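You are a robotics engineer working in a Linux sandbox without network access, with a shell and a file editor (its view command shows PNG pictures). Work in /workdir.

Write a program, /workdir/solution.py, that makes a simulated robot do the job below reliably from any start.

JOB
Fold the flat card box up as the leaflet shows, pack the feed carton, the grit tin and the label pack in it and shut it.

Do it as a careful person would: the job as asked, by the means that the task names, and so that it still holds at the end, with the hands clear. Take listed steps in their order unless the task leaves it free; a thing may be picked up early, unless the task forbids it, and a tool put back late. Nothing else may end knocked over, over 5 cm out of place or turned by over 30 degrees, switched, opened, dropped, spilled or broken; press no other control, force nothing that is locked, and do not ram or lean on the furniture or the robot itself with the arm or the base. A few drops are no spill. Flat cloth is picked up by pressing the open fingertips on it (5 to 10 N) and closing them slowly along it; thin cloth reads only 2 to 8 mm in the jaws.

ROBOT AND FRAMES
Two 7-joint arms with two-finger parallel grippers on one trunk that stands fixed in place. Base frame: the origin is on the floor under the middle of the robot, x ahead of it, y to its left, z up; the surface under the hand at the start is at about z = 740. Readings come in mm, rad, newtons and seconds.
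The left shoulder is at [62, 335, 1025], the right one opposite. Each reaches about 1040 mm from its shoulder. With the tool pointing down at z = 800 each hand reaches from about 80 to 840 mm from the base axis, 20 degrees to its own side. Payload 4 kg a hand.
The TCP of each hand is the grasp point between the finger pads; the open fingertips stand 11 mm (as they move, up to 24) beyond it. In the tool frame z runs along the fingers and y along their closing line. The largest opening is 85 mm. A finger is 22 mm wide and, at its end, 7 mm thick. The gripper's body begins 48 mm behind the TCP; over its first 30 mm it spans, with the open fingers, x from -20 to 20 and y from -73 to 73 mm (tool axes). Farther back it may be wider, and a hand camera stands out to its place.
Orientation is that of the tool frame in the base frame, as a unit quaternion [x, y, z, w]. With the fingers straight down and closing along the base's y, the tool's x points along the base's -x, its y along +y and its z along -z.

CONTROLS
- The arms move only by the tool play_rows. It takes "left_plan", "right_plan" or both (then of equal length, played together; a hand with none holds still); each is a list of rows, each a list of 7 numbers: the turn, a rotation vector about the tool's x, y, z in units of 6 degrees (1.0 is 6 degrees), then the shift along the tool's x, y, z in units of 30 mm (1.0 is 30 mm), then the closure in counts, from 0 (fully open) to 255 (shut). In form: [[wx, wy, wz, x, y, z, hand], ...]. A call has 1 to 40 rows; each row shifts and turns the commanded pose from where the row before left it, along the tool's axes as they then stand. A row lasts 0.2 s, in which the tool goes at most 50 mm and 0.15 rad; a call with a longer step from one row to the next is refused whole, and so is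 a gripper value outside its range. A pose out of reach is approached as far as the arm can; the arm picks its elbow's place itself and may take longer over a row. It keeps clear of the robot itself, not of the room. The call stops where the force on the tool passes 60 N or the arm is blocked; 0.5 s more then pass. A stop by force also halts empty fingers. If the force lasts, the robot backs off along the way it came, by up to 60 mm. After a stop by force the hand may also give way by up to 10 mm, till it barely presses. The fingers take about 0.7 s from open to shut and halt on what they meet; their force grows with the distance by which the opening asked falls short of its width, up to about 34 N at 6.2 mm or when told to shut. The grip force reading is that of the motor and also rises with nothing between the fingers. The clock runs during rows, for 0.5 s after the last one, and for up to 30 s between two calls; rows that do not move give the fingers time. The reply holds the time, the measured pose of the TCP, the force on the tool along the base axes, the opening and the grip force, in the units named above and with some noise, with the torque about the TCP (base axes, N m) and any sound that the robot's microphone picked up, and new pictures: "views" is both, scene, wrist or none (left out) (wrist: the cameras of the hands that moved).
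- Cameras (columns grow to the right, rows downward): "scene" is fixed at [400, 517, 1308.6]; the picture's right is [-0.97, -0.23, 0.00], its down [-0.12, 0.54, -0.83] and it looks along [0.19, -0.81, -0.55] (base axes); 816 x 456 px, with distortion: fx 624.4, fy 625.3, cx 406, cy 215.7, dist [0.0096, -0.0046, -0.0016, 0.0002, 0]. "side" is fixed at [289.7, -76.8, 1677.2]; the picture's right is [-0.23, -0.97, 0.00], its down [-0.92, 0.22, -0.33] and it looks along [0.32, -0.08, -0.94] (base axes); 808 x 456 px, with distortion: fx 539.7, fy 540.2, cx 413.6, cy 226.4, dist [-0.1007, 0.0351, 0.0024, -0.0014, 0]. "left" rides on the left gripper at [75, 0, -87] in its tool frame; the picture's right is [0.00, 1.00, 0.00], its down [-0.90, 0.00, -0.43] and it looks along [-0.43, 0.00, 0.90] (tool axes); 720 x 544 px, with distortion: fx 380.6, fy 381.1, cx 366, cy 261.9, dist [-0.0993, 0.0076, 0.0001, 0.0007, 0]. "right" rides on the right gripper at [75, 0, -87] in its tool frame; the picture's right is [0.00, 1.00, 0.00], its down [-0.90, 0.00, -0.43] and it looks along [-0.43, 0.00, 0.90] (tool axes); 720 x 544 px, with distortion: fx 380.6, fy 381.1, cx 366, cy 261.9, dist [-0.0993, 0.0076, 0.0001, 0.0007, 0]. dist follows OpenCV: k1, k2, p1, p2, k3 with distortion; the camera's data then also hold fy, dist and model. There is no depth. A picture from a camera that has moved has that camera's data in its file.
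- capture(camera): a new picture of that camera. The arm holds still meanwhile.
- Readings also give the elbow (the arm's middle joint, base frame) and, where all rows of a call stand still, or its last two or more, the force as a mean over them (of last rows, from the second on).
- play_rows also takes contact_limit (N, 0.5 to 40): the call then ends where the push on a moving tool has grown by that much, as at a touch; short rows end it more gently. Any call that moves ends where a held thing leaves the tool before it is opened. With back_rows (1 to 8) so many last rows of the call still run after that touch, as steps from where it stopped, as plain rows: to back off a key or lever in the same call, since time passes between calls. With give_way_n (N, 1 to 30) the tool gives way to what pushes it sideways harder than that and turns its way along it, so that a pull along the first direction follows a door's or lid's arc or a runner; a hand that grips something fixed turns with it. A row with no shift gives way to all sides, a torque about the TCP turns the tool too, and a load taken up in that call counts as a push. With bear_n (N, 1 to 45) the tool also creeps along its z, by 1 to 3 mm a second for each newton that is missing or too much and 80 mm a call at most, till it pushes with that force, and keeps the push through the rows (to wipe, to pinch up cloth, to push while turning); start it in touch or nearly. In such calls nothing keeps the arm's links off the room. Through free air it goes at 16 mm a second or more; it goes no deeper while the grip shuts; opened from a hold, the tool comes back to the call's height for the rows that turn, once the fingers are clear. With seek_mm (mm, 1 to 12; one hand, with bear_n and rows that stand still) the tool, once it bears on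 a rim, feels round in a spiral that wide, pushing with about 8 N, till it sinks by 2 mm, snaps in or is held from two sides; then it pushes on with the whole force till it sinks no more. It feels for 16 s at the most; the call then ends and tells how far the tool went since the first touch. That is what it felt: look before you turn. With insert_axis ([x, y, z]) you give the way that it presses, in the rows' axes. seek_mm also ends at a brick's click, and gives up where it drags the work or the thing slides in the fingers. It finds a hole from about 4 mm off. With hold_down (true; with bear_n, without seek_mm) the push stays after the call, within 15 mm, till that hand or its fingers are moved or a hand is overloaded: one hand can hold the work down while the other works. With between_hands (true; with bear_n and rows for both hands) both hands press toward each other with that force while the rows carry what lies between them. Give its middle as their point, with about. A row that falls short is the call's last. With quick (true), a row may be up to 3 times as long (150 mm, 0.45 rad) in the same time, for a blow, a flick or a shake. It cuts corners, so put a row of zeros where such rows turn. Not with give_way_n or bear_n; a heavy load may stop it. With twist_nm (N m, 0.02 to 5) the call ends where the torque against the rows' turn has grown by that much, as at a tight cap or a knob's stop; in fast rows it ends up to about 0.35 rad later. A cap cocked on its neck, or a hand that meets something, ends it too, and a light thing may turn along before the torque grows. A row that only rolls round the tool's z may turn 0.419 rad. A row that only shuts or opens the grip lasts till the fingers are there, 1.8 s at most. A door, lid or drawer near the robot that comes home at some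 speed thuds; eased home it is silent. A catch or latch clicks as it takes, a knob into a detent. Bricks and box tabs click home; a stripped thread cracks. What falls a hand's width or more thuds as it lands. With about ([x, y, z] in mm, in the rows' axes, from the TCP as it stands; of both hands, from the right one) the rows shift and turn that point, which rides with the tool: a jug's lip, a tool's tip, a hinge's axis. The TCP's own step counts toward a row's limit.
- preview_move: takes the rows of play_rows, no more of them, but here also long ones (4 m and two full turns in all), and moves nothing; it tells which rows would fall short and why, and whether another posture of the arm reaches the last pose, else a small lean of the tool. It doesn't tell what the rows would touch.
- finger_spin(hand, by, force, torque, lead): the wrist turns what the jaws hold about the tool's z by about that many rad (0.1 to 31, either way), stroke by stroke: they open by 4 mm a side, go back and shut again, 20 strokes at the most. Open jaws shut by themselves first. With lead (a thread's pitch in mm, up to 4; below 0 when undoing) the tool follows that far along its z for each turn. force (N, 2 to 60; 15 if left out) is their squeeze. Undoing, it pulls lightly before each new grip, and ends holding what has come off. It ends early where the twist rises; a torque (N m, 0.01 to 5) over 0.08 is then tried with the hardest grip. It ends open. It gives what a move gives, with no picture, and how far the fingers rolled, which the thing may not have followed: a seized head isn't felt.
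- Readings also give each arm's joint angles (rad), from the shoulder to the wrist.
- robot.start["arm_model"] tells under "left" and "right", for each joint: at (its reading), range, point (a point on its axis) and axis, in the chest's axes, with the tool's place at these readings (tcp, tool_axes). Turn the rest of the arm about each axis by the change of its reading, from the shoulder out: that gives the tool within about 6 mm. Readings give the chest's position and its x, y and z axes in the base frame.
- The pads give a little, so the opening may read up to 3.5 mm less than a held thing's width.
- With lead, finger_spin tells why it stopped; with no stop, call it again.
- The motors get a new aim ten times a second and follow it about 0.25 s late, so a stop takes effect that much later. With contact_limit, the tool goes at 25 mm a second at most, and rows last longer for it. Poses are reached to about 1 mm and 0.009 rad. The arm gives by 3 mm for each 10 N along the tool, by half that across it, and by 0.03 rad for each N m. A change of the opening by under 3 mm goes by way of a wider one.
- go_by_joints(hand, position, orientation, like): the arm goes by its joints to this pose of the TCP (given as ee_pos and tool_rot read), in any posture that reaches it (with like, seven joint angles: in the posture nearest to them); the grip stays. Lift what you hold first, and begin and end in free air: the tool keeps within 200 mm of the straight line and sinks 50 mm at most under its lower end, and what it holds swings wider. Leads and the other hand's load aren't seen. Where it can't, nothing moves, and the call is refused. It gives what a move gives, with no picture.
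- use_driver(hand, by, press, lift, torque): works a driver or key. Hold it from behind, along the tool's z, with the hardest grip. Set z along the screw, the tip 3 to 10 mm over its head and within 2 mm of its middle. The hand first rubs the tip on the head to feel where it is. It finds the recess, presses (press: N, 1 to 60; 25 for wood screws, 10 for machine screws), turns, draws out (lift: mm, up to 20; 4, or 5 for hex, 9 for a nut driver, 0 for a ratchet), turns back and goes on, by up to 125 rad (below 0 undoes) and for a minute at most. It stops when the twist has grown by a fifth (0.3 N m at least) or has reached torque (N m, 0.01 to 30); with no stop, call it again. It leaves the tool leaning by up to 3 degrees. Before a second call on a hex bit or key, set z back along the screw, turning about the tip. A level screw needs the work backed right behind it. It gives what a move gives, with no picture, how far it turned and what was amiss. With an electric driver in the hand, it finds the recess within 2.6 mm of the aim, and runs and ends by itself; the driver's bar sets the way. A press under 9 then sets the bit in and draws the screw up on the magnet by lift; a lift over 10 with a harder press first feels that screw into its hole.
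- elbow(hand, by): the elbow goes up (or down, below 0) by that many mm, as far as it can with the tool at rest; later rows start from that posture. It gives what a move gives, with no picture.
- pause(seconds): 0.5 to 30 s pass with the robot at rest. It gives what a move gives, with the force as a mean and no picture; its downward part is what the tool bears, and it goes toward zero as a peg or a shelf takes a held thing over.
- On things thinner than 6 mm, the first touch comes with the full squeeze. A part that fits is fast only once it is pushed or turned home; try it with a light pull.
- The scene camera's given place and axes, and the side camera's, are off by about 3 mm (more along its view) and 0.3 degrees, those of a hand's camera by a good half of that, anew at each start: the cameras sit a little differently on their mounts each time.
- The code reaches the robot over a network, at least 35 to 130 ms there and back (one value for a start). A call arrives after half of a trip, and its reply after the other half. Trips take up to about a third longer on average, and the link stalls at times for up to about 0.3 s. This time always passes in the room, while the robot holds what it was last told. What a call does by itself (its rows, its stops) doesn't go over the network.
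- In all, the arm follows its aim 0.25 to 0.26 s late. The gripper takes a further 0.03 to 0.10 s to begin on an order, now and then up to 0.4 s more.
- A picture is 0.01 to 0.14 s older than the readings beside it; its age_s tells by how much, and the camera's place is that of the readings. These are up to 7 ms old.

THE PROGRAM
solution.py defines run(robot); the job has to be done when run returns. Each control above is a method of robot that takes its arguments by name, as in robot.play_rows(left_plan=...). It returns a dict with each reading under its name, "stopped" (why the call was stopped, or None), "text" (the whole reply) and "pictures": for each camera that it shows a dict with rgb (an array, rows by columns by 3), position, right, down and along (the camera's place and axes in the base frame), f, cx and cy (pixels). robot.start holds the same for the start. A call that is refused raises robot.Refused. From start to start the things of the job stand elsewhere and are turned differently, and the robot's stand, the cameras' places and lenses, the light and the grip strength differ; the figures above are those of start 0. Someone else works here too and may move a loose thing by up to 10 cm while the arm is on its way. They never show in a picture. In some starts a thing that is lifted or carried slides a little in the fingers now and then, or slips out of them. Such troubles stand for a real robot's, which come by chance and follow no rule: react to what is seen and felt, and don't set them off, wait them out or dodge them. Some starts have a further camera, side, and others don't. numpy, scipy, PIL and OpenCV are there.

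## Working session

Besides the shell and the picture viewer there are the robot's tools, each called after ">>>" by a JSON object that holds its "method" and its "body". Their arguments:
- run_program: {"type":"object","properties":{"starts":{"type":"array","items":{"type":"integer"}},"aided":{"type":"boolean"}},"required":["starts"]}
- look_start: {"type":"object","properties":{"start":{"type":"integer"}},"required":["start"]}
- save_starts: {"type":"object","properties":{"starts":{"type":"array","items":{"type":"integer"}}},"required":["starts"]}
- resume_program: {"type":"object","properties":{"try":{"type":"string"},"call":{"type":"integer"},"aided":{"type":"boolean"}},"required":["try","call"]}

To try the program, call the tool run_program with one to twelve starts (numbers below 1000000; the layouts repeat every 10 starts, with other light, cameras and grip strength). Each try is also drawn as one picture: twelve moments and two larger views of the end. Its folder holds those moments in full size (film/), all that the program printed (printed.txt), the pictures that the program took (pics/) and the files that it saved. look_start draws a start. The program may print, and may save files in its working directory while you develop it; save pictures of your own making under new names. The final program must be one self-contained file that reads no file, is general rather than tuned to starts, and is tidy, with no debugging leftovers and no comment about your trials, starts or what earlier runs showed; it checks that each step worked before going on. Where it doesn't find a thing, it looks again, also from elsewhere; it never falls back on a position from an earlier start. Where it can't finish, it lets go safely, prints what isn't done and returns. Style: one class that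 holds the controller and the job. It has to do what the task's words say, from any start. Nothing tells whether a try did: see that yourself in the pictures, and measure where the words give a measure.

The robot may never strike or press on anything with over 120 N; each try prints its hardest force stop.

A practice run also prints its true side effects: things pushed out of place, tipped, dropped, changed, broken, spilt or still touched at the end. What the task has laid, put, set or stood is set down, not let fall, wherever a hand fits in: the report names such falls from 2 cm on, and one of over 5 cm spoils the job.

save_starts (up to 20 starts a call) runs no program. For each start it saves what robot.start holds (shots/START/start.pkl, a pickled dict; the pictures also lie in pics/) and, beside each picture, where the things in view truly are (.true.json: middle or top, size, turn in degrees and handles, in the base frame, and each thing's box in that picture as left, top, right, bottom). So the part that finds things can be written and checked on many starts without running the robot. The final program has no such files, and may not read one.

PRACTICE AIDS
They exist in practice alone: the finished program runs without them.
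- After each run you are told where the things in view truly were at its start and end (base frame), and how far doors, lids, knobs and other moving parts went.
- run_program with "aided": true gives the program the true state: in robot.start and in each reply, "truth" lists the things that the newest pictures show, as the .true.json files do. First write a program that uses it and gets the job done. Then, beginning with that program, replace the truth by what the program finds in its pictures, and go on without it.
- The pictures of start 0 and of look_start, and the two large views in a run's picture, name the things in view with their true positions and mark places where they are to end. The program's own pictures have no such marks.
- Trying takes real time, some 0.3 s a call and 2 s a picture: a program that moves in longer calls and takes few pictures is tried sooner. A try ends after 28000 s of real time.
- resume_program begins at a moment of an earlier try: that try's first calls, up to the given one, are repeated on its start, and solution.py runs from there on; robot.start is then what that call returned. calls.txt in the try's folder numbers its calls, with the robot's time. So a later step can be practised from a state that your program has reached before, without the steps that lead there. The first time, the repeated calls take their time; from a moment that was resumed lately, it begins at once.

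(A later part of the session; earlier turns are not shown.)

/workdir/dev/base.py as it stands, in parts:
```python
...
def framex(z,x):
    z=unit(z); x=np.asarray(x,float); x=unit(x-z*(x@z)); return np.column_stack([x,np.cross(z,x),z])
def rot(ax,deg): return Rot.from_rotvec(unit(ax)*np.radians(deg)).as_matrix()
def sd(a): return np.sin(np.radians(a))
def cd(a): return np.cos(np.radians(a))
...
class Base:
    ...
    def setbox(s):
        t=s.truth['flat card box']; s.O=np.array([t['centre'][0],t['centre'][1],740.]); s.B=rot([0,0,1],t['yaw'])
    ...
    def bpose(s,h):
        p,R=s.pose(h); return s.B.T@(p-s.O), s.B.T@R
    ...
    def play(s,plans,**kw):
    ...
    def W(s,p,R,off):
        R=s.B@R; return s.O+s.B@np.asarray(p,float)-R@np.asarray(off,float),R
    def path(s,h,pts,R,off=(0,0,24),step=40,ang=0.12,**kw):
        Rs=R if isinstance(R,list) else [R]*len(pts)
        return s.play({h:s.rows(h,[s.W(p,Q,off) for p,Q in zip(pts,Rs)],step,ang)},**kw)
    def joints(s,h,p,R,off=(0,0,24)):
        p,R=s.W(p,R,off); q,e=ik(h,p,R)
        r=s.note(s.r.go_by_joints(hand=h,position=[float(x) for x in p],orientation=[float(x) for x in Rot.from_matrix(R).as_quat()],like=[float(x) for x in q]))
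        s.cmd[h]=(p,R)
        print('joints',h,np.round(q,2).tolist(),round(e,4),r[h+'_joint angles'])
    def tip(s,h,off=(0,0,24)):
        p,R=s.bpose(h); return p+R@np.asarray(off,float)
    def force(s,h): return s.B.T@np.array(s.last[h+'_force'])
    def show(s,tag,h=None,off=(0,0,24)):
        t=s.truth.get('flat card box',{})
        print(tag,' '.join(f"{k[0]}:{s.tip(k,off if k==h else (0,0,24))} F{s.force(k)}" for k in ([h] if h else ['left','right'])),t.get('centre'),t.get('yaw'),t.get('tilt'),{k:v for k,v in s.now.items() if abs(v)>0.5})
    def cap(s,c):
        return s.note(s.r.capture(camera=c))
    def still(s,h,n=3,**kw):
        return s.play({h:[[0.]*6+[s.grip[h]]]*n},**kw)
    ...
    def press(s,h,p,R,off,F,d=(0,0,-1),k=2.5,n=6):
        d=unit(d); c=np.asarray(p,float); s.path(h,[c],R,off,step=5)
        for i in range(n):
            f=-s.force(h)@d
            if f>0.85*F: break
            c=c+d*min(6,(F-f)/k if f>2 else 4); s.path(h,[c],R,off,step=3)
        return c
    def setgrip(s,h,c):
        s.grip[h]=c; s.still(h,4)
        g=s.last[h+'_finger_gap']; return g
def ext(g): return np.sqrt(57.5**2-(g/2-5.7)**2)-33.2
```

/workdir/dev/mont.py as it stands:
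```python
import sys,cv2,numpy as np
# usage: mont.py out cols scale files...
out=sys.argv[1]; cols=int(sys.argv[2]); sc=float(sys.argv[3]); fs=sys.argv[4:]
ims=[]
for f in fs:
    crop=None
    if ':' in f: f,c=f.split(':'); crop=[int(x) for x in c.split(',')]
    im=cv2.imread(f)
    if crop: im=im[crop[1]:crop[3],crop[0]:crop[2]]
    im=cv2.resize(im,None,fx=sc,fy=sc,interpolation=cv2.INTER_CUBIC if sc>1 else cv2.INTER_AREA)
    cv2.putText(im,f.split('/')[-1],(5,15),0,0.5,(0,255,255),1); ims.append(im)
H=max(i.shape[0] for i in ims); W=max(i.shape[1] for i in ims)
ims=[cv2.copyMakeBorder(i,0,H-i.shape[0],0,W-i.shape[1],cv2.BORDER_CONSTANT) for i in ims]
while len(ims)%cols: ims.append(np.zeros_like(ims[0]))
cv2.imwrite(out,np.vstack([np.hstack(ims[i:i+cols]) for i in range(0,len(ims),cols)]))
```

>>> {"method": "run_program", "body": {"starts": [1], "aided": true}}

```text
start 1: the program ran to its end; ended at 51 s after 26 calls; force stops 0; side effects: kit box is still touched; picture: runs/016_start1/film.png
truly, at the start (base frame, mm): flat card box middle [533.0, -49.0, 741.0], turned 9.0 degrees; feed carton middle [764.0, 108.0, 749.0], turned 61.0 degrees; flat card box inside top [533.0, -47.0, 743.0], turned 9.0 degrees; grit tin middle [709.0, 216.0, 749.0], turned 13.0 degrees; label pack middle [724.0, -26.0, 749.0], turned -91.0 degrees; flat card box front wall middle [549.0, -144.0, 741.0], turned to -0.0 degrees (shut 90.0, open 0.0); flat card box wall top middle [553.0, -171.0, 741.0], turned to -0.0 degrees (shut 90.0, open 0.0); flat card box inner wall middle [557.0, -199.0, 741.0], turned to 0.0 degrees (shut 90.0, open 0.0); flat card box left front ear middle [444.0, -162.0, 741.0], turned to -0.0 degrees (shut 90.0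, open 0.0); flat card box left side middle [428.0, -66.0, 741.0], turned to -0.0 degrees (shut 90.0, open 0.0); flat card box right front ear middle [653.0, -128.0, 741.0], turned to -0.0 degrees (shut 90.0, open 0.0); flat card box right side middle [638.0, -32.0, 741.0], turned to -0.0 degrees (shut 90.0, open 0.0); flat card box back wall middle [518.0, 46.0, 741.0], turned to -0.0 degrees (shut 90.0, open 0.0); flat card box left back ear middle [413.0, 29.0, 741.0], turned to 0.0 degrees (shut 90.0, open 0.0); flat card box lid flap middle [490.0, 221.0, 741.0], turned to 0.0 degrees (shut 90.0, open 0.0); flat card box right back ear middle [623.0, 63.0, 741.0], turned to 0.0 degrees (shut 90.0, open 0.0)
truly, at the end (base frame, mm): flat card box middle [540.0, -50.0, 741.0], turned 9.0 degrees; feed carton middle [764.0, 108.0, 749.0], turned 61.0 degrees; flat card box inside top [540.0, -48.0, 743.0], turned 9.0 degrees; grit tin middle [709.0, 216.0, 749.0], turned 13.0 degrees; label pack middle [724.0, -26.0, 749.0], turned -91.0 degrees; flat card box back wall middle [524.0, 45.0, 742.0], turned to 0.2 degrees (shut 90.0, open 0.0); flat card box left side middle [435.0, -67.0, 742.0], turned to 0.2 degrees (shut 90.0, open 0.0); flat card box right side middle [645.0, -33.0, 742.0], turned to 0.1 degrees (shut 90.0, open 0.0); flat card box front wall middle [555.0, -145.0, 742.0], turned to 0.4 degrees (shut 90.0, open 0.0); flat card box left back ear middle [420.0, 28.0, 742.0], turned to 0.2 degrees (shut 90.0, open 0.0); flat card box right back ear middle [629.0, 62.0, 742.0], turned to 0.2 degrees (shut 90.0, open 0.0); flat card box wall top middle [560.0, -172.0, 742.0], turned to -0.0 degrees (shut 90.0, open 0.0); flat card box left front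 ear middle [451.0, -163.0, 742.0], turned to -0.0 degrees (shut 90.0, open 0.0); flat card box lid middle [510.0, 135.0, 742.0], turned to -0.2 degrees (shut 90.0, open 0.0); flat card box right front ear middle [660.0, -129.0, 742.0], turned to -0.0 degrees (shut 90.0, open 0.0); flat card box inner wall middle [564.0, -199.0, 742.0], turned to -0.0 degrees (shut 90.0, open 0.0)
truly, parts that move: flat card box front wall turns from 90 (shut) to 0 (open) degrees: -0 at the start, -0 to 0.4 on the way, 0.4 at the end; flat card box wall top turns from 90 (shut) to 0 (open) degrees: -0 at the start, -0 to -0 on the way, -0 at the end; flat card box inner wall turns from 90 (shut) to 0 (open) degrees: 0 at the start, 0 to 0 on the way, -0 at the end; flat card box left front ear turns from 90 (shut) to 0 (open) degrees: -0 at the start, -0 to -0 on the way, -0 at the end; flat card box left side turns from 90 (shut) to 0 (open) degrees: -0 at the start, -0 to 0.9 on the way, 0.2 at the end; flat card box right front ear turns from 90 (shut) to 0 (open) degrees: -0 at the start, -0 to -0 on the way, -0 at the end; flat card box right side turns from 90 (shut) to 0 (open) degrees: -0 at the start, -0 to 0.1 on the way, 0.1 at the end; flat card box back wall turns from 90 (shut) to 0 (open) degrees: -0 at the start, -0 to 0.2 on the way, 0.2 at the end
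joints left [-0.05, 0.76, -0.61, 1.76, -0.52, 0.4, -0.04] 0.0 [-0.051, 0.763, -0.602, 1.763, -0.539, 0.398, -0.026]
hold l:[-0.4 14.6  4.9] F[-7.6  9.3 34.2] r:[-25.1 -93.9 215.8] F[0.1 0.5 0.5] [533.0, -49.0, 741.0] 9.0 0 {}
[[ 0.  -1.   0. ]
 [-1.   0.   0.3]
 [-0.3 -0.  -1. ]]
joints right [0.2, 0.45, -0.41, 1.95, -0.1, 0.67, -1.9] 0.0 [0.204, 0.449, -0.403, 1.951, -0.113, 0.668, -1.887]
down r:[-135.2    5.3    1.5] F[-0.3 -0.1  0.3] [534.0, -49.0, 741.0] 9.0 0 {}
bear r:[-125.     5.1    0.6] F[-12.2  -2.1   4.3] [537.0, -50.0, 741.0] 9.0 0 {}
t: 39.6
left_ee_pos: [531.0, -20.1, 763.1]
left_tool_rot: [0.935, 0.07, 0.032, 0.347]
left_force: [-2.8, 4.9, 33.1]
left_mean force: [-4.09, 5.31, 32.99]
left_torque: [-0.08, 0.11, -0.06]
left_finger_gap: 0.0
left_gripper_force: 30.0
left_joint angles: [-0.099, 1.065, -0.689, 1.784, -0.499, 0.141, 0.145]
left_elbow: [424.0, 374.6, 1231.3]
right_ee_pos: [402.7, -60.1, 766.8]
right_tool_rot: [0.754, -0.644, -0.105, -0.075]
right_force: [-11.7, -4.0, 4.3]
right_mean force: [-9.71, -2.51, 3.32]
right_torque: [-0.11, 0.24, -0.05]
right_finger_gap: 0.0
right_gripper_force: 27.4
right_joint angles: [0.246, 0.737, -0.344, 1.97, -0.059, 0.4, -1.859]
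right_elbow: [334.4, -265.9, 1337.4]
right joints allow a turn about the tool's z of: [2.094, -6.109]
chest position: [-0.8, 0.1, 1024.9]
chest axes: [[1.0, 0.0, 0.001], [0.0, 1.0, 0.0], [-0.001, 0.0, 1.0]]
lift r:[-121.7    5.5    2.8] F[-10.8  -1.4   0.6] [537.0, -50.0, 741.0] 9.0 0 {'left side': 0.9}
lift r:[-88.7   5.4   9. ] F[-0.1  0.1  1.2] [537.0, -50.0, 741.0] 9.0 0 {}
lift r:[-65.4   5.8  13.6] F[-0.5 -0.6 -0.2] [537.0, -50.0, 741.0] 9.0 0 {}
lift r:[-42.1   5.8  18. ] F[-0.1  0.1  0.3] [537.0, -50.0, 741.0] 9.0 0 {}
lift r:[-18.2   6.   21.4] F[-0.1 -0.3 -0.1] [537.0, -50.0, 741.0] 9.0 0 {}
lift r:[-3.5  6.2 24.4] F[-10.9  -2.1   2.7] [537.0, -50.0, 741.0] 9.0 0 {}
lift r:[-2.3  5.9 24.9] F[-11.3  -1.   -3.5] [538.0, -50.0, 741.0] 9.0 0 {}
lift r:[-0.8  5.6 27.1] F[-11.7  -2.2  -5.6] [540.0, -50.0, 741.0] 9.0 0 {}
```

```bash
cd /workdir; cat > dev/e15.py <<'EOF'
def run(robot):
    b=Base(robot); b.setbox()
    b.setgrip('right',255)
    R0=framex([0,0,-1],[0,-1,0])
    b.joints('right',[0,0,120],R0)
    def touch(R,off,tag):
        b.path('right',[[0,0,12]],R,off)
        c=np.array([0,0,5.]); b.path('right',[c],R,off,step=5)
        for i in range(8):
            f=b.force('right')[2]
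            if f>3.0: break
            c[2]-=1.2; b.path('right',[c],R,off,step=3)
        p,Q=b.bpose('right'); d=Q.T@np.array([0,0,-1.])
        print(tag,'d %.4f %.4f %.4f'%tuple(d),'h %.2f'%(p[2]-3),'F %.1f'%b.force('right')[2],'model %.2f'%(11*abs(d[0])+abs(off[1]*d[1])+off[2]*d[2]))
        b.path('right',[[0,0,15]],R,off)
    touch(R0,(0,0,24),'0')
    for a in (8,16,25,35,50,62):
        R=R0@rot([0,1,0],-a); d=R.T@[0,0,-1]; touch(R,(11*np.sign(d[0]),0,24),f'x{a}')
    for a in (-8,-25):
        R=R0@rot([0,1,0],-a); d=R.T@[0,0,-1]; touch(R,(11*np.sign(d[0]),0,24),f'x{a}')
    R0=framex([0,0,-1],[1,0,0])
    for a in (8,16,25,35,45):
        R=rot([1,0,0],a)@R0; d=R.T@[0,0,-1]; touch(R,(0,7*np.sign(d[1]),24),f'y{a}')
    b.path('right',[[0,0,30]],R0)
    g=b.setgrip('right',130); print(g)
    touch(R0,(0,0,ext(g)),'o0')
    for a in (8,20,35,45):
        R=rot([1,0,0],a)@R0; d=R.T@[0,0,-1]; touch(R,(0,(7+g/2)*np.sign(d[1]),ext(g)),f'oy{a}')
EOF
sed -i 's/R=R0@rot(\[0,1,0\],-a)/R=rot([1,0,0],a)@R0/' dev/e15.py; cat dev/base.py dev/e15.py > solution.py
```

```text
(no output)
```

>>> {"method": "run_program", "body": {"starts": [1], "aided": true}}

```text
start 1: the program ran to its end; ended at 126 s after 123 calls; force stops 0; side effects: none; picture: runs/017_start1/film.png
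truly, at the start (base frame, mm): flat card box middle [533.0, -49.0, 741.0], turned 9.0 degrees; feed carton middle [764.0, 108.0, 749.0], turned 61.0 degrees; flat card box inside top [533.0, -47.0, 743.0], turned 9.0 degrees; grit tin middle [709.0, 216.0, 749.0], turned 13.0 degrees; label pack middle [724.0, -26.0, 749.0], turned -91.0 degrees; flat card box front wall middle [549.0, -144.0, 741.0], turned to -0.0 degrees (shut 90.0, open 0.0); flat card box wall top middle [553.0, -171.0, 741.0], turned to -0.0 degrees (shut 90.0, open 0.0); flat card box inner wall middle [557.0, -199.0, 741.0], turned to 0.0 degrees (shut 90.0, open 0.0); flat card box left front ear middle [444.0, -162.0, 741.0], turned to -0.0 degrees (shut 90.0, open 0.0); flat card box left side middle [428.0, -66.0, 741.0], turned to -0.0 degrees (shut 90.0, open 0.0); flat card box right front ear middle [653.0, -128.0, 741.0], turned to -0.0 degrees (shut 90.0, open 0.0); flat card box right side middle [638.0, -32.0, 741.0], turned to -0.0 degrees (shut 90.0, open 0.0); flat card box back wall middle [518.0, 46.0, 741.0], turned to -0.0 degrees (shut 90.0, open 0.0); flat card box left back ear middle [413.0, 29.0, 741.0], turned to 0.0 degrees (shut 90.0, open 0.0); flat card box lid flap middle [490.0, 221.0, 741.0], turned to 0.0 degrees (shut 90.0, open 0.0); flat card box right back ear middle [623.0, 63.0, 741.0], turned to 0.0 degrees (shut 90.0, open 0.0)
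truly, at the end (base frame, mm): flat card box middle [534.0, -49.0, 741.0], turned 9.0 degrees; feed carton middle [764.0, 108.0, 749.0], turned 61.0 degrees; flat card box inside top [534.0, -48.0, 743.0], turned 9.0 degrees; grit tin middle [709.0, 216.0, 749.0], turned 13.0 degrees; label pack middle [724.0, -26.0, 749.0], turned -91.0 degrees; flat card box back wall middle [519.0, 46.0, 741.0], turned to 0.0 degrees (shut 90.0, open 0.0); flat card box front wall middle [549.0, -144.0, 742.0], turned to 0.0 degrees (shut 90.0, open 0.0); flat card box left side middle [429.0, -66.0, 742.0], turned to 0.0 degrees (shut 90.0, open 0.0); flat card box right side middle [639.0, -33.0, 742.0], turned to 0.0 degrees (shut 90.0, open 0.0); flat card box wall top middle [554.0, -172.0, 742.0], turned to -0.2 degrees (shut 90.0, open 0.0); flat card box left back ear middle [414.0, 28.0, 742.0], turned to 0.0 degrees (shut 90.0, open 0.0); flat card box right back ear middle [624.0, 62.0, 742.0], turned to 0.0 degrees (shut 90.0, open 0.0); flat card box left front ear middle [445.0, -162.0, 742.0], turned to 0.0 degrees (shut 90.0, open 0.0); flat card box right front ear middle [654.0, -129.0, 742.0], turned to -0.0 degrees (shut 90.0, open 0.0); flat card box inner wall middle [558.0, -199.0, 742.0], turned to 0.2 degrees (shut 90.0, open 0.0); flat card box lid middle [505.0, 136.0, 742.0], turned to 0.0 degrees (shut 90.0, open 0.0)
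truly, parts that move: flat card box front wall turns from 90 (shut) to 0 (open) degrees: -0 at the start, -0.1 to -0 on the way, 0 at the end; flat card box wall top turns from 90 (shut) to 0 (open) degrees: -0 at the start, -0.2 to -0 on the way, -0.2 at the end; flat card box inner wall turns from 90 (shut) to 0 (open) degrees: 0 at the start, 0 to 0.3 on the way, 0.2 at the end; flat card box left front ear turns from 90 (shut) to 0 (open) degrees: -0 at the start, -0 to -0 on the way, 0 at the end; flat card box left side turns from 90 (shut) to 0 (open) degrees: -0 at the start, -0 to -0 on the way, 0 at the end; flat card box right front ear turns from 90 (shut) to 0 (open) degrees: -0 at the start, -0 to -0 on the way, -0 at the end; flat card box right side turns from 90 (shut) to 0 (open) degrees: -0 at the start, -0 to -0 on the way, 0 at the end; flat card box back wall turns from 90 (shut) to 0 (open) degrees: -0 at the start, -0 to -0 on the way, 0 at the end
joints right [0.32, 0.75, -0.39, 1.35, 0.29, 1.1, -2.16] 0.0 [0.319, 0.749, -0.389, 1.351, 0.29, 1.098, -2.159]
0 d 0.0056 0.0004 1.0000 h 23.50 F 6.4 model 24.06
x8 d 0.1345 0.0008 0.9909 h 24.90 F 3.4 model 25.26
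x16 d 0.2752 0.0028 0.9614 h 25.50 F 5.6 model 26.10
x25 d 0.4237 0.0012 0.9058 h 26.10 F 3.4 model 26.40
x35 d 0.5735 0.0005 0.8192 h 25.60 F 4.7 model 25.97
x50 d 0.7682 -0.0021 0.6402 h 23.50 F 5.1 model 23.81
x62 d 0.8633 0.0041 0.5046 h 30.80 F 15.7 model 21.61
x-8 d -0.1391 0.0060 0.9903 h 25.00 F 3.6 model 25.30
x-25 d -0.4211 0.0005 0.9070 h 26.10 F 3.7 model 26.40
y8 d -0.0028 0.1398 0.9902 h 23.50 F 3.8 model 24.77
y16 d 0.0007 0.2743 0.9616 h 23.60 F 3.5 model 25.01
y25 d -0.0035 0.4207 0.9072 h 22.80 F 4.4 model 24.76
y35 d -0.0011 0.5722 0.8201 h 21.50 F 4.8 model 23.70
y45 d 0.0003 0.7078 0.7064 h 20.00 F 5.2 model 21.91
41.3
o0 d -0.0020 -0.0002 1.0000 h 22.10 F 3.2 model 22.34
oy8 d -0.0028 0.1378 0.9905 h 24.90 F 3.6 model 25.95
oy20 d 0.0007 0.3436 0.9391 h 29.00 F 3.5 model 30.47
oy35 d 0.0011 0.5687 0.8226 h 31.10 F 3.9 model 34.10
oy45 d 0.0015 0.7065 0.7077 h 33.50 F 3.8 model 35.35
```

```bash
cd /workdir; cat > dev/p1.py <<'EOF'
TIP=23.6
class P(Base):
    def ang_(s,*names): return {n:s.now.get(n) for n in names}
    def hold(s,h,p,R,F):
        s.path(h,[np.array(p)+[0,0,12]],R,(0,0,TIP))
        s.held=s.press(h,np.array(p)+[0,0,3],R,(0,0,TIP),F); s.show('hold',h)
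    def lift(s,h,out,hinge,L,R,top,push,lean=2.0):
        """out: unit vector from hinge to free edge; hinge: point"""
        out=np.array(out,float); hinge=np.array(hinge,float); up=np.array([0,0,1.])
        R=rot(np.cross(up,out),lean)@R
        off=(11*np.sign(-(R[:,0]@out)),0,TIP)
        e=hinge+out*L; e[2]=0
        s.path(h,[e+out*6+up*25,e+out*6+up*6],R,off)
        c=s.press(h,e+out*5+up*0.5,R,off,4,k=2.5); s.show('down',h,off)
        f0=s.force(h)@out
        for i in range(5):
            f=s.force(h)@out
            if f>0.9*push: break
            c=c-out*min(14,(push-f)*0.9+(5 if i==0 else 0)); s.path(h,[c],R,off,step=4)
        s.show('push',h,off); t=s.tip(h,off); pre=(t-c)@out; sh=(t-e)@out
        pts=[]
        for a in np.arange(5,top+1,5):
            r=L-pre; p=hinge+out*(sh+r*cd(a))+up*(r*sd(a)+pre*0.6*sd(a)); p[2]-=hinge[2]; pts.append(p)
        s.path(h,pts,R,off,step=10); s.show('lifted',h,off)
        s.path(h,[hinge+out*(L+6)+up*pts[-1][2]],R,off,step=10); s.show('off',h,off)
    def side(s,h,sx,R):
        out=np.array([sx,0,0.]); 
        s.lift(h,out,[81.5*sx,45,1.5],48.5,R,45,15)
        s.setbox()
        off=(11*np.sign(-(R[:,0]@out)),0,TIP); y=-10
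        pts=[[sx*138,y,30],[sx*138,y,5]]
        for a in list(range(20,91,10)): pts.append([sx*(81.5+48.5*cd(a)+1.5*sd(a)),y,max(5,48.5*sd(a)-9)])
        for a in (100,110,120,131): pts.append([sx*(81.5+38.5*cd(a)+1.5*sd(a)),y,1.5+38.5*sd(a)-1.5*cd(a)])
        s.path(h,pts,R,off,step=20); s.show('over',h,off)
        s.path(h,[[sx*(81.5+44*cd(a)+1.5*sd(a)),y,1.5+40*sd(a)-1.5*cd(a)] for a in (110,90,70)]+[[sx*110,y,45],[sx*110,y,80]],R,off,step=20); s.show('rest',h,off)
EOF
cat > dev/e16.py <<'EOF'
def run(robot):
    b=P(robot); b.setbox()
    b.setgrip('right',255); b.setgrip('left',255)
    RL=framex([0,-sd(40),-cd(40)],[1,0,0])
    b.joints('left',[0,45,120],RL)
    b.hold('left',[0,45,4],RL,38)
    R=framex([0,sd(10),-cd(10)],[1,0,0])
    b.joints('right',[-150,0,100],R)
    b.setbox()
    b.side('right',-1,R)
    b.path('right',[[-100,-60,90],[150,-60,90]],R); b.setbox()
    b.side('right',1,R)
    b.cap('side')
EOF
cat dev/base.py dev/p1.py dev/e16.py > solution.py
```

```text
(no output)
```

>>> {"method": "run_program", "body": {"starts": [1], "aided": true}}

```text
start 1: the program ran to its end; ended at 61 s after 28 calls; force stops 0; side effects: kit box is still touched; picture: runs/018_start1/film.png
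truly, at the start (base frame, mm): flat card box middle [533.0, -49.0, 741.0], turned 9.0 degrees; feed carton middle [764.0, 108.0, 749.0], turned 61.0 degrees; flat card box inside top [533.0, -47.0, 743.0], turned 9.0 degrees; grit tin middle [709.0, 216.0, 749.0], turned 13.0 degrees; label pack middle [724.0, -26.0, 749.0], turned -91.0 degrees; flat card box front wall middle [549.0, -144.0, 741.0], turned to -0.0 degrees (shut 90.0, open 0.0); flat card box wall top middle [553.0, -171.0, 741.0], turned to -0.0 degrees (shut 90.0, open 0.0); flat card box inner wall middle [557.0, -199.0, 741.0], turned to 0.0 degrees (shut 90.0, open 0.0); flat card box left front ear middle [444.0, -162.0, 741.0], turned to -0.0 degrees (shut 90.0, open 0.0); flat card box left side middle [428.0, -66.0, 741.0], turned to -0.0 degrees (shut 90.0, open 0.0); flat card box right front ear middle [653.0, -128.0, 741.0], turned to -0.0 degrees (shut 90.0, open 0.0); flat card box right side middle [638.0, -32.0, 741.0], turned to -0.0 degrees (shut 90.0, open 0.0); flat card box back wall middle [518.0, 46.0, 741.0], turned to -0.0 degrees (shut 90.0, open 0.0); flat card box left back ear middle [413.0, 29.0, 741.0], turned to 0.0 degrees (shut 90.0, open 0.0); flat card box lid flap middle [490.0, 221.0, 741.0], turned to 0.0 degrees (shut 90.0, open 0.0); flat card box right back ear middle [623.0, 63.0, 741.0], turned to 0.0 degrees (shut 90.0, open 0.0)
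truly, at the end (base frame, mm): flat card box middle [536.0, -52.0, 741.0], turned 9.0 degrees; feed carton middle [764.0, 108.0, 749.0], turned 61.0 degrees; flat card box inside top [536.0, -50.0, 743.0], turned 9.0 degrees; grit tin middle [709.0, 216.0, 749.0], turned 13.0 degrees; label pack middle [749.0, -96.0, 749.0], turned -95.0 degrees; flat card box back wall middle [521.0, 43.0, 741.0], turned to 0.3 degrees (shut 90.0, open 0.0); flat card box right side middle [628.0, -37.0, 763.0], turned to 63.3 degrees (shut 90.0, open 0.0); flat card box left back ear middle [430.0, 28.0, 763.0], turned to 0.1 degrees (shut 90.0, open 0.0); flat card box right back ear middle [613.0, 58.0, 763.0], turned to 0.2 degrees (shut 90.0, open 0.0); flat card box left side middle [445.0, -66.0, 764.0], turned to 63.9 degrees (shut 90.0, open 0.0); flat card box right front ear middle [643.0, -133.0, 763.0], turned to -0.0 degrees (shut 90.0, open 0.0); flat card box lid middle [507.0, 133.0, 742.0], turned to -0.3 degrees (shut 90.0, open 0.0); flat card box front wall middle [552.0, -147.0, 742.0], turned to 0.3 degrees (shut 90.0, open 0.0); flat card box left lid wing middle [412.0, 121.0, 742.0], turned to -0.0 degrees (shut 90.0, open 0.0); flat card box right lid wing middle [601.0, 151.0, 742.0], turned to -0.0 degrees (shut 90.0, open 0.0); flat card box left front ear middle [461.0, -162.0, 764.0], turned to -0.0 degrees (shut 90.0, open 0.0)
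truly, parts that move: flat card box front wall turns from 90 (shut) to 0 (open) degrees: -0 at the start, -0 to 0.3 on the way, 0.3 at the end; flat card box wall top turns from 90 (shut) to 0 (open) degrees: -0 at the start, -0 to -0 on the way, -0 at the end; flat card box inner wall turns from 90 (shut) to 0 (open) degrees: 0 at the start, 0 to 0 on the way, -0 at the end; flat card box left front ear turns from 90 (shut) to 0 (open) degrees: -0 at the start, -0 to -0 on the way, -0 at the end; flat card box left side turns from 90 (shut) to 0 (open) degrees: -0 at the start, -0 to 129 on the way, 63.9 at the end; flat card box right front ear turns from 90 (shut) to 0 (open) degrees: -0 at the start, -0 to -0 on the way, -0 at the end; flat card box right side turns from 90 (shut) to 0 (open) degrees: -0 at the start, -0 to 127.4 on the way, 63.3 at the end; flat card box back wall turns from 90 (shut) to 0 (open) degrees: -0 at the start, -0 to 0.3 on the way, 0.3 at the end
joints left [-0.12, 0.75, -0.61, 1.81, -0.56, 0.42, 0.04] 0.0 [-0.119, 0.745, -0.602, 1.803, -0.579, 0.429, 0.058]
hold l:[-0.1 45.2  4.8] F[-6.7 10.7 34.7] [533.0, -49.0, 741.0] 9.0 0 {}
joints right [0.19, 0.5, -0.48, 1.96, 0.11, 0.66, -0.54] 0.0 [0.215, 0.496, -0.445, 1.957, 0.077, 0.66, -0.501]
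down r:[-134.7   44.6    1.3] F[-1.8 -2.5 11.2] [534.0, -50.0, 741.0] 9.0 0 {}
push r:[-130.2   45.7    1.2] F[-14.5  -1.8  15.3] [534.0, -50.0, 741.0] 9.0 0 {}
lifted r:[-117.7   44.5   30.9] F[-11.6  -1.3   4.3] [537.0, -50.0, 741.0] 9.0 0 {'left side': 36.9}
off r:[-136.1   44.9   34.7] F[ 0.2 -0.   0.3] [537.0, -50.0, 741.0] 9.0 0 {'left side': 13.0}
over r:[-58.4 -10.9  32.1] F[-3.2 -0.1  1.7] [537.0, -51.0, 741.0] 9.0 0 {'left side': 129.0}
rest r:[-108.4  -11.4   80.6] F[-0.3  0.  -0.2] [538.0, -51.0, 741.0] 9.0 0 {'left side': 63.9}
down r:[135.4  44.2   1.4] F[-1.8 -1.3  6.6] [538.0, -51.0, 741.0] 9.0 0 {'left side': 63.9}
push r:[129.6  44.9   1.2] F[13.6  1.3  2.1] [537.0, -51.0, 741.0] 9.0 0 {'left side': 63.9}
lifted r:[115.1  44.1  35.4] F[7.8 0.8 1.8] [536.0, -51.0, 741.0] 9.0 0 {'right side': 43.3, 'left side': 63.9}
off r:[135.6  44.1  33. ] F[ 0.1 -0.2  0.4] [536.0, -51.0, 741.0] 9.0 0 {'right side': 17.0, 'left side': 63.9}
over r:[ 58.9 -12.   33.8] F[3.1 0.9 0.2] [536.0, -52.0, 741.0] 9.0 0 {'right side': 127.4, 'left side': 63.9}
rest r:[110.3 -12.   79.4] F[0.1 0.8 0.8] [536.0, -52.0, 741.0] 9.0 0 {'right side': 63.3, 'left side': 63.9}
```

```bash
cd /workdir; tail -4 runs/018_start1/calls.txt | cut -c1-150; cat >> dev/p1.py <<'EOF'
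    def sup(s,R,n,yy=11):
        """offset of the finger's point that touches a face with outward normal n"""
        d=-R.T@n
        return np.array([11*np.tanh(d[0]*8),yy*np.tanh(d[1]*8),TIP])
    def ear(s,h,sx,sy,R,sig=64,top=155,hh=18,r=42,lean=0):
        u=np.array([sx*cd(sig),0,sd(sig)]); inn=np.array([-sx*sd(sig),0,cd(sig)]); a0=np.array([0,sy,0.])
        H=np.array([sx*81.5,sy*68.5,1.5])
        R=rot([0,1,0],sx*lean)@R
        def P(b):
            n=a0*sd(b)-inn*cd(b); p=H+u*hh+(a0*cd(b)+inn*sd(b))*r+n*1.5
            return p-R@(s.sup(R,n)-[0,0,TIP])
        p0=P(0)+[sx*22,0,0]; p0[2]=max(p0[2],12)
        s.path(h,[p0+[0,0,65],p0],R,(0,0,TIP))
        for seg in ((0,15,30,45),(60,75,90),(105,120),(135,),(145,),(top,)):
            s.path(h,[P(b) for b in seg],R,(0,0,TIP),step=20); s.show(f'b{seg[-1]}',h)
        s.path(h,[P(b) for b in (135,120,105)]+[P(105)+[0,0,60]],R,(0,0,TIP),step=30); s.show('rest',h)
EOF
cat > dev/e17.py <<'EOF'
def run(robot):
    b=P(robot); b.cap('side'); b.setbox()
    R=framex([0,sd(10),-cd(10)],[1,0,0])
    b.ear('right',1,-1,R,lean=15); b.setbox()
    b.ear('right',-1,-1,R,lean=15)
    b.cap('side'); b.cap('right'); b.cap('left')
EOF
cat dev/base.py dev/p1.py dev/e17.py > solution.py
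```

```text
25 55.1 s play_rows
26 59.1 s play_rows
27 60.9 s play_rows
28 61.0 s capture
```

>>> {"method": "resume_program", "body": {"try": "018_start1", "call": 27, "aided": true}}

```text
start 1: the program ran to its end; ended at 80 s after 20 calls; force stops 0; side effects: kit box is still touched; picture: runs/019_start1/film.png
truly, at the start (base frame, mm): flat card box middle [533.0, -49.0, 741.0], turned 9.0 degrees; feed carton middle [764.0, 108.0, 749.0], turned 61.0 degrees; flat card box inside top [533.0, -47.0, 743.0], turned 9.0 degrees; grit tin middle [709.0, 216.0, 749.0], turned 13.0 degrees; label pack middle [724.0, -26.0, 749.0], turned -91.0 degrees; flat card box front wall middle [549.0, -144.0, 741.0], turned to -0.0 degrees (shut 90.0, open 0.0); flat card box wall top middle [553.0, -171.0, 741.0], turned to -0.0 degrees (shut 90.0, open 0.0); flat card box inner wall middle [557.0, -199.0, 741.0], turned to 0.0 degrees (shut 90.0, open 0.0); flat card box left front ear middle [444.0, -162.0, 741.0], turned to -0.0 degrees (shut 90.0, open 0.0); flat card box left side middle [428.0, -66.0, 741.0], turned to -0.0 degrees (shut 90.0, open 0.0); flat card box right front ear middle [653.0, -128.0, 741.0], turned to -0.0 degrees (shut 90.0, open 0.0); flat card box right side middle [638.0, -32.0, 741.0], turned to -0.0 degrees (shut 90.0, open 0.0); flat card box back wall middle [518.0, 46.0, 741.0], turned to -0.0 degrees (shut 90.0, open 0.0); flat card box left back ear middle [413.0, 29.0, 741.0], turned to 0.0 degrees (shut 90.0, open 0.0); flat card box lid flap middle [490.0, 221.0, 741.0], turned to 0.0 degrees (shut 90.0, open 0.0); flat card box right back ear middle [623.0, 63.0, 741.0], turned to 0.0 degrees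 (shut 90.0, open 0.0)
truly, at the end (base frame, mm): flat card box middle [537.0, -51.0, 741.0], turned 9.0 degrees; feed carton middle [764.0, 108.0, 749.0], turned 61.0 degrees; flat card box inside top [537.0, -50.0, 743.0], turned 9.0 degrees; grit tin middle [709.0, 216.0, 749.0], turned 13.0 degrees; label pack middle [749.0, -96.0, 749.0], turned -95.0 degrees; flat card box back wall middle [522.0, 44.0, 742.0], turned to 0.4 degrees (shut 90.0, open 0.0); flat card box left front ear middle [479.0, -137.0, 777.0], turned to 75.6 degrees (shut 90.0, open 0.0); flat card box left back ear middle [429.0, 28.0, 762.0], turned to -0.0 degrees (shut 90.0, open 0.0); flat card box right back ear middle [615.0, 58.0, 762.0], turned to 0.2 degrees (shut 90.0, open 0.0); flat card box left side middle [444.0, -66.0, 762.0], turned to 58.3 degrees (shut 90.0, open 0.0); flat card box right side middle [631.0, -36.0, 762.0], turned to 57.3 degrees (shut 90.0, open 0.0); flat card box lid middle [507.0, 133.0, 742.0], turned to -0.4 degrees (shut 90.0, open 0.0); flat card box front wall middle [552.0, -147.0, 742.0], turned to 0.3 degrees (shut 90.0, open 0.0); flat card box wall top middle [557.0, -174.0, 742.0], turned to -0.0 degrees (shut 90.0, open 0.0); flat card box right front ear middle [619.0, -116.0, 777.0], turned to 73.6 degrees (shut 90.0, open 0.0); flat card box inner wall middle [561.0, -201.0, 742.0], turned to -0.0 degrees (shut 90.0, open 0.0)
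truly, parts that move: flat card box front wall turns from 90 (shut) to 0 (open) degrees: -0 at the start, -0 to 0.3 on the way, 0.3 at the end; flat card box wall top turns from 90 (shut) to 0 (open) degrees: -0 at the start, -0 to -0 on the way, -0 at the end; flat card box inner wall turns from 90 (shut) to 0 (open) degrees: 0 at the start, 0 to 0 on the way, -0 at the end; flat card box left front ear turns from 90 (shut) to 0 (open) degrees: -0 at the start, -0 to 149.7 on the way, 75.6 at the end; flat card box left side turns from 90 (shut) to 0 (open) degrees: -0 at the start, -0 to 128.9 on the way, 58.3 at the end; flat card box right front ear turns from 90 (shut) to 0 (open) degrees: -0 at the start, -0 to 146.2 on the way, 73.6 at the end; flat card box right side turns from 90 (shut) to 0 (open) degrees: -0 at the start, -0 to 126.9 on the way, 57.3 at the end; flat card box back wall turns from 90 (shut) to 0 (open) degrees: -0 at the start, -0 to 0.4 on the way, 0.4 at the end
b45 r:[  73.8 -109.6   25. ] F[ 0.6 -0.5 -0.4] [537.0, -51.0, 741.0] 9.0 0 {'right front ear': 40.5, 'right side': 68.0, 'left side': 63.8}
b90 r:[ 50.3 -79.9  33.2] F[ 0.7 -0.   0.8] [537.0, -51.0, 741.0] 9.0 0 {'right front ear': 90.4, 'right side': 66.2, 'left side': 63.8}
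b120 r:[ 43.7 -59.1  33.8] F[-1.1 -0.7  0.9] [537.0, -51.0, 741.0] 9.0 0 {'right front ear': 116.1, 'right side': 64.6, 'left side': 63.8}
b135 r:[ 49.3 -51.2  32.6] F[-0.  -0.2 -1. ] [537.0, -51.0, 741.0] 9.0 0 {'right front ear': 126.7, 'right side': 61.1, 'left side': 63.8}
b145 r:[ 53.9 -46.   30.7] F[0.  0.8 0.8] [537.0, -51.0, 741.0] 9.0 0 {'right front ear': 136.2, 'right side': 59.3, 'left side': 63.8}
b155 r:[ 59.1 -42.4  27.3] F[-0.5 -0.5 -0.1] [537.0, -51.0, 741.0] 9.0 0 {'right front ear': 146.2, 'right side': 57.6, 'left side': 63.8}
rest r:[ 41.1 -68.9  97.1] F[-0.4  0.3 -0.3] [537.0, -51.0, 741.0] 9.0 0 {'right front ear': 74.0, 'left side': 63.8, 'right side': 57.3}
b45 r:[ -74.6 -109.1   25.8] F[-0.3 -0.7  0.1] [537.0, -51.0, 741.0] 9.0 0 {'left front ear': 39.8, 'left side': 69.2, 'right side': 57.3, 'right front ear': 73.6}
b90 r:[-51.2 -80.4  34.2] F[-1.1 -0.8  0.1] [537.0, -51.0, 741.0] 9.0 0 {'left front ear': 90.4, 'left side': 68.1, 'right side': 57.3, 'right front ear': 73.6}
b120 r:[-45.3 -58.2  35.2] F[-0.3 -0.5  0.4] [537.0, -51.0, 741.0] 9.0 0 {'left front ear': 118.9, 'left side': 67.1, 'right side': 57.3, 'right front ear': 73.6}
b135 r:[-51.6 -49.2  33.1] F[-0.6 -1.   0. ] [537.0, -51.0, 741.0] 9.0 0 {'left front ear': 131.7, 'left side': 64.8, 'right side': 57.3, 'right front ear': 73.6}
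b145 r:[-55.  -44.3  30.4] F[ 1.1 -0.9  0.5] [537.0, -51.0, 741.0] 9.0 0 {'left front ear': 140.3, 'left side': 62.9, 'right side': 57.3, 'right front ear': 73.6}
b155 r:[-61.8 -42.   27.3] F[-0.4 -0.8  0.5] [537.0, -51.0, 741.0] 9.0 0 {'left front ear': 149.7, 'left side': 58.8, 'right side': 57.3, 'right front ear': 73.6}
rest r:[-42.1 -68.9  97.2] F[0.3 0.2 0.1] [537.0, -51.0, 741.0] 9.0 0 {'left front ear': 75.9, 'left side': 58.3, 'right side': 57.3, 'right front ear': 73.6}
```

```bash
cd /workdir; ls runs/019_start1/pics | head; tail -5 runs/019_start1/calls.txt; cut -c1-60 runs/012_start1/printed.txt | head -40 | tr '\n' ';'; python3 dev/mont.py pics/m.png 2 1 $(ls runs/019_start1/pics/*.png | tail -3)
```

```text
037_side.json
037_side.png
057_side.json
057_side.png
058_right.json
058_right.png
059_left.json
059_left.png
43 78.6 s play_rows
44 80.2 s play_rows
45 80.2 s capture
46 80.3 s capture
47 80.4 s capture
70 61.2 Ft 0.4;40 61.2 Ft 0.5;40 61.2 Ft -0.6;100 102.5 Ft 1.6;40 61.2 Ft -0.1;120 119.3 Ft 3.2;40 66.3 Ft -0.6;135 132.9 Ft 3.1;45 73.7 Ft 0.1;150 142.0 Ft 10.4;40 80.2 Ft -0.4;165 156.2 Ft 11.8;45 87.4 Ft -0.1;later r:[-108.6   -9.7   27.1] F[-0.2  0.6 -0.2] [545.0, -54;later r:[-108.6   -9.7   27.1] F[-0.7  0.3 -0.6] [545.0, -54;later r:[-108.6   -9.7   27.1] F[-0.6  0.8  0.3] [545.0, -54;
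```

View /workdir/pics/m.png

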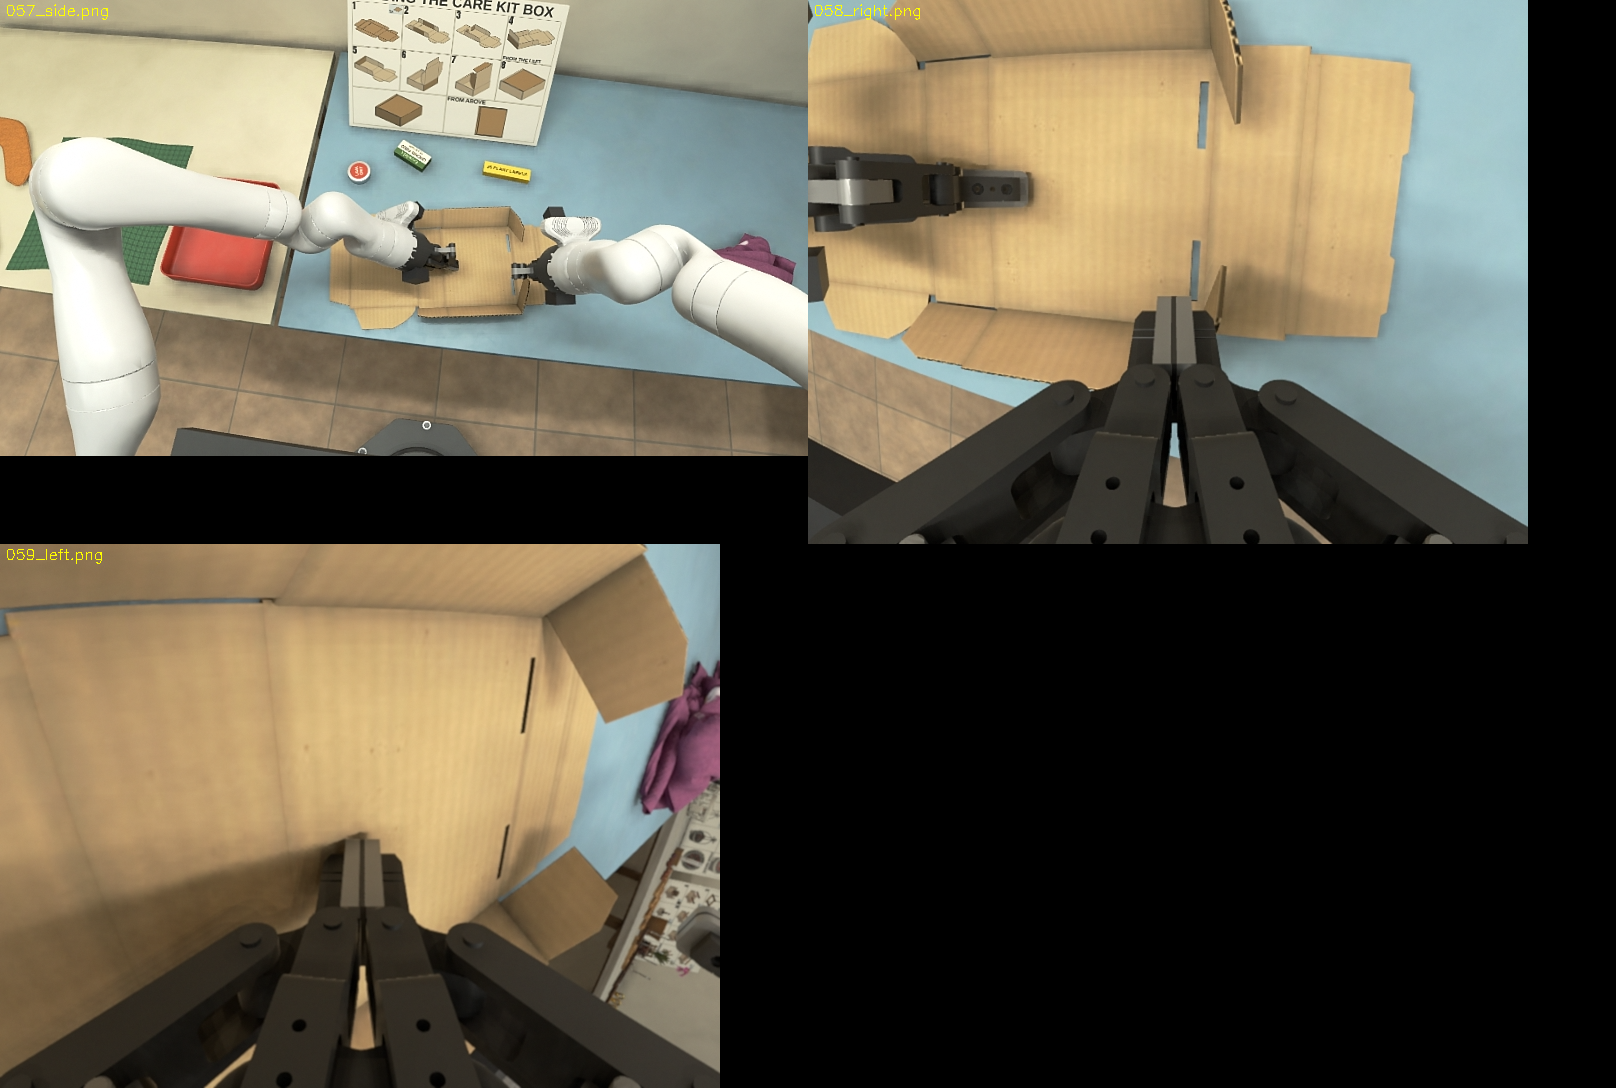

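```bash
cd /workdir; cat >> dev/p1.py <<'EOF'
    def gpath(s,h,pts,R,step=15,**kw):
        """pts: (x,y,z,gap): place of the +Y finger's inner tip edge"""
        rows=[]; sy=np.sign(R[1,1])
        for (x,y,z,g) in pts:
            g0=s.grip[h]; g1=float(np.clip((85-g)/0.335,0,255))
            rr=s.rows(h,[s.W([x,y,z],R,(0,sy*max(g,0)/2,ext(max(g,0))-0.4))],step)
            for i,r in enumerate(rr): r[6]=g0+(g1-g0)*(i+1)/len(rr)
            s.grip[h]=g1; rows+=rr
        return s.play({h:rows},**kw)
    def roll(s,h,R):
        g=55
        s.gpath(h,[(0,-200,60,g),(0,-200,7,g)],R,step=30)
        pts=[(0,-71.5-101*cd(a)-12,max(7,101*sd(a)-12),g) for a in range(15,76,10)]
        s.gpath(h,pts,R,step=25); s.show('up',h)
        s.gpath(h,[(0,-80,90,g),(0,-68,89,g)],R); s.show('vert',h)
        s.gpath(h,[(0,-55,85,g),(0,-45,77,g)],R); s.show('45',h); s.cap('left')
        s.gpath(h,[(0,-38,65,g),(0,-35,53,g)],R); s.show('hor',h); s.cap('left')
        s.gpath(h,[(0,-35,40,48)],R,step=5); s.show('d40',h)
        s.gpath(h,[(0,-35,24,42)],R,step=5); s.show('d24',h); s.cap('left')
        s.gpath(h,[(0,-50,24,26)],R,step=5); s.show('c26',h)
        s.gpath(h,[(0,-59,24,16)],R,step=4); s.show('c16',h)
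        s.gpath(h,[(0,-65,24,6)],R,step=2); s.still(h); s.show('c6',h); print(s.last[h+'_finger_gap'],s.last[h+'_gripper_force']); s.cap('left')
        s.gpath(h,[(0,-53,24,30)],R,step=5); s.show('open',h)
        s.gpath(h,[(0,-53,90,30)],R,step=30); s.show('away',h)
EOF
cat > dev/e18.py <<'EOF'
def run(robot):
    b=P(robot); b.cap('side'); b.setbox()
    R=framex([0,0,-1],[0,-1,0])
    b.path('right',[[0,-150,90],[0,-185,40]],R)
    b.lift('right',[0,-1,0],[0,-71.5,1.5],102,R,40,10)
    b.setbox()
    R=framex([0,sd(5),-cd(5)],[1,0,0])
    b.path('right',[[0,-220,70]],R)
    b.roll('right',R)
    b.cap('side'); b.cap('right'); b.cap('left')
EOF
cat dev/base.py dev/p1.py dev/e18.py > solution.py
```

```text
(no output)
```

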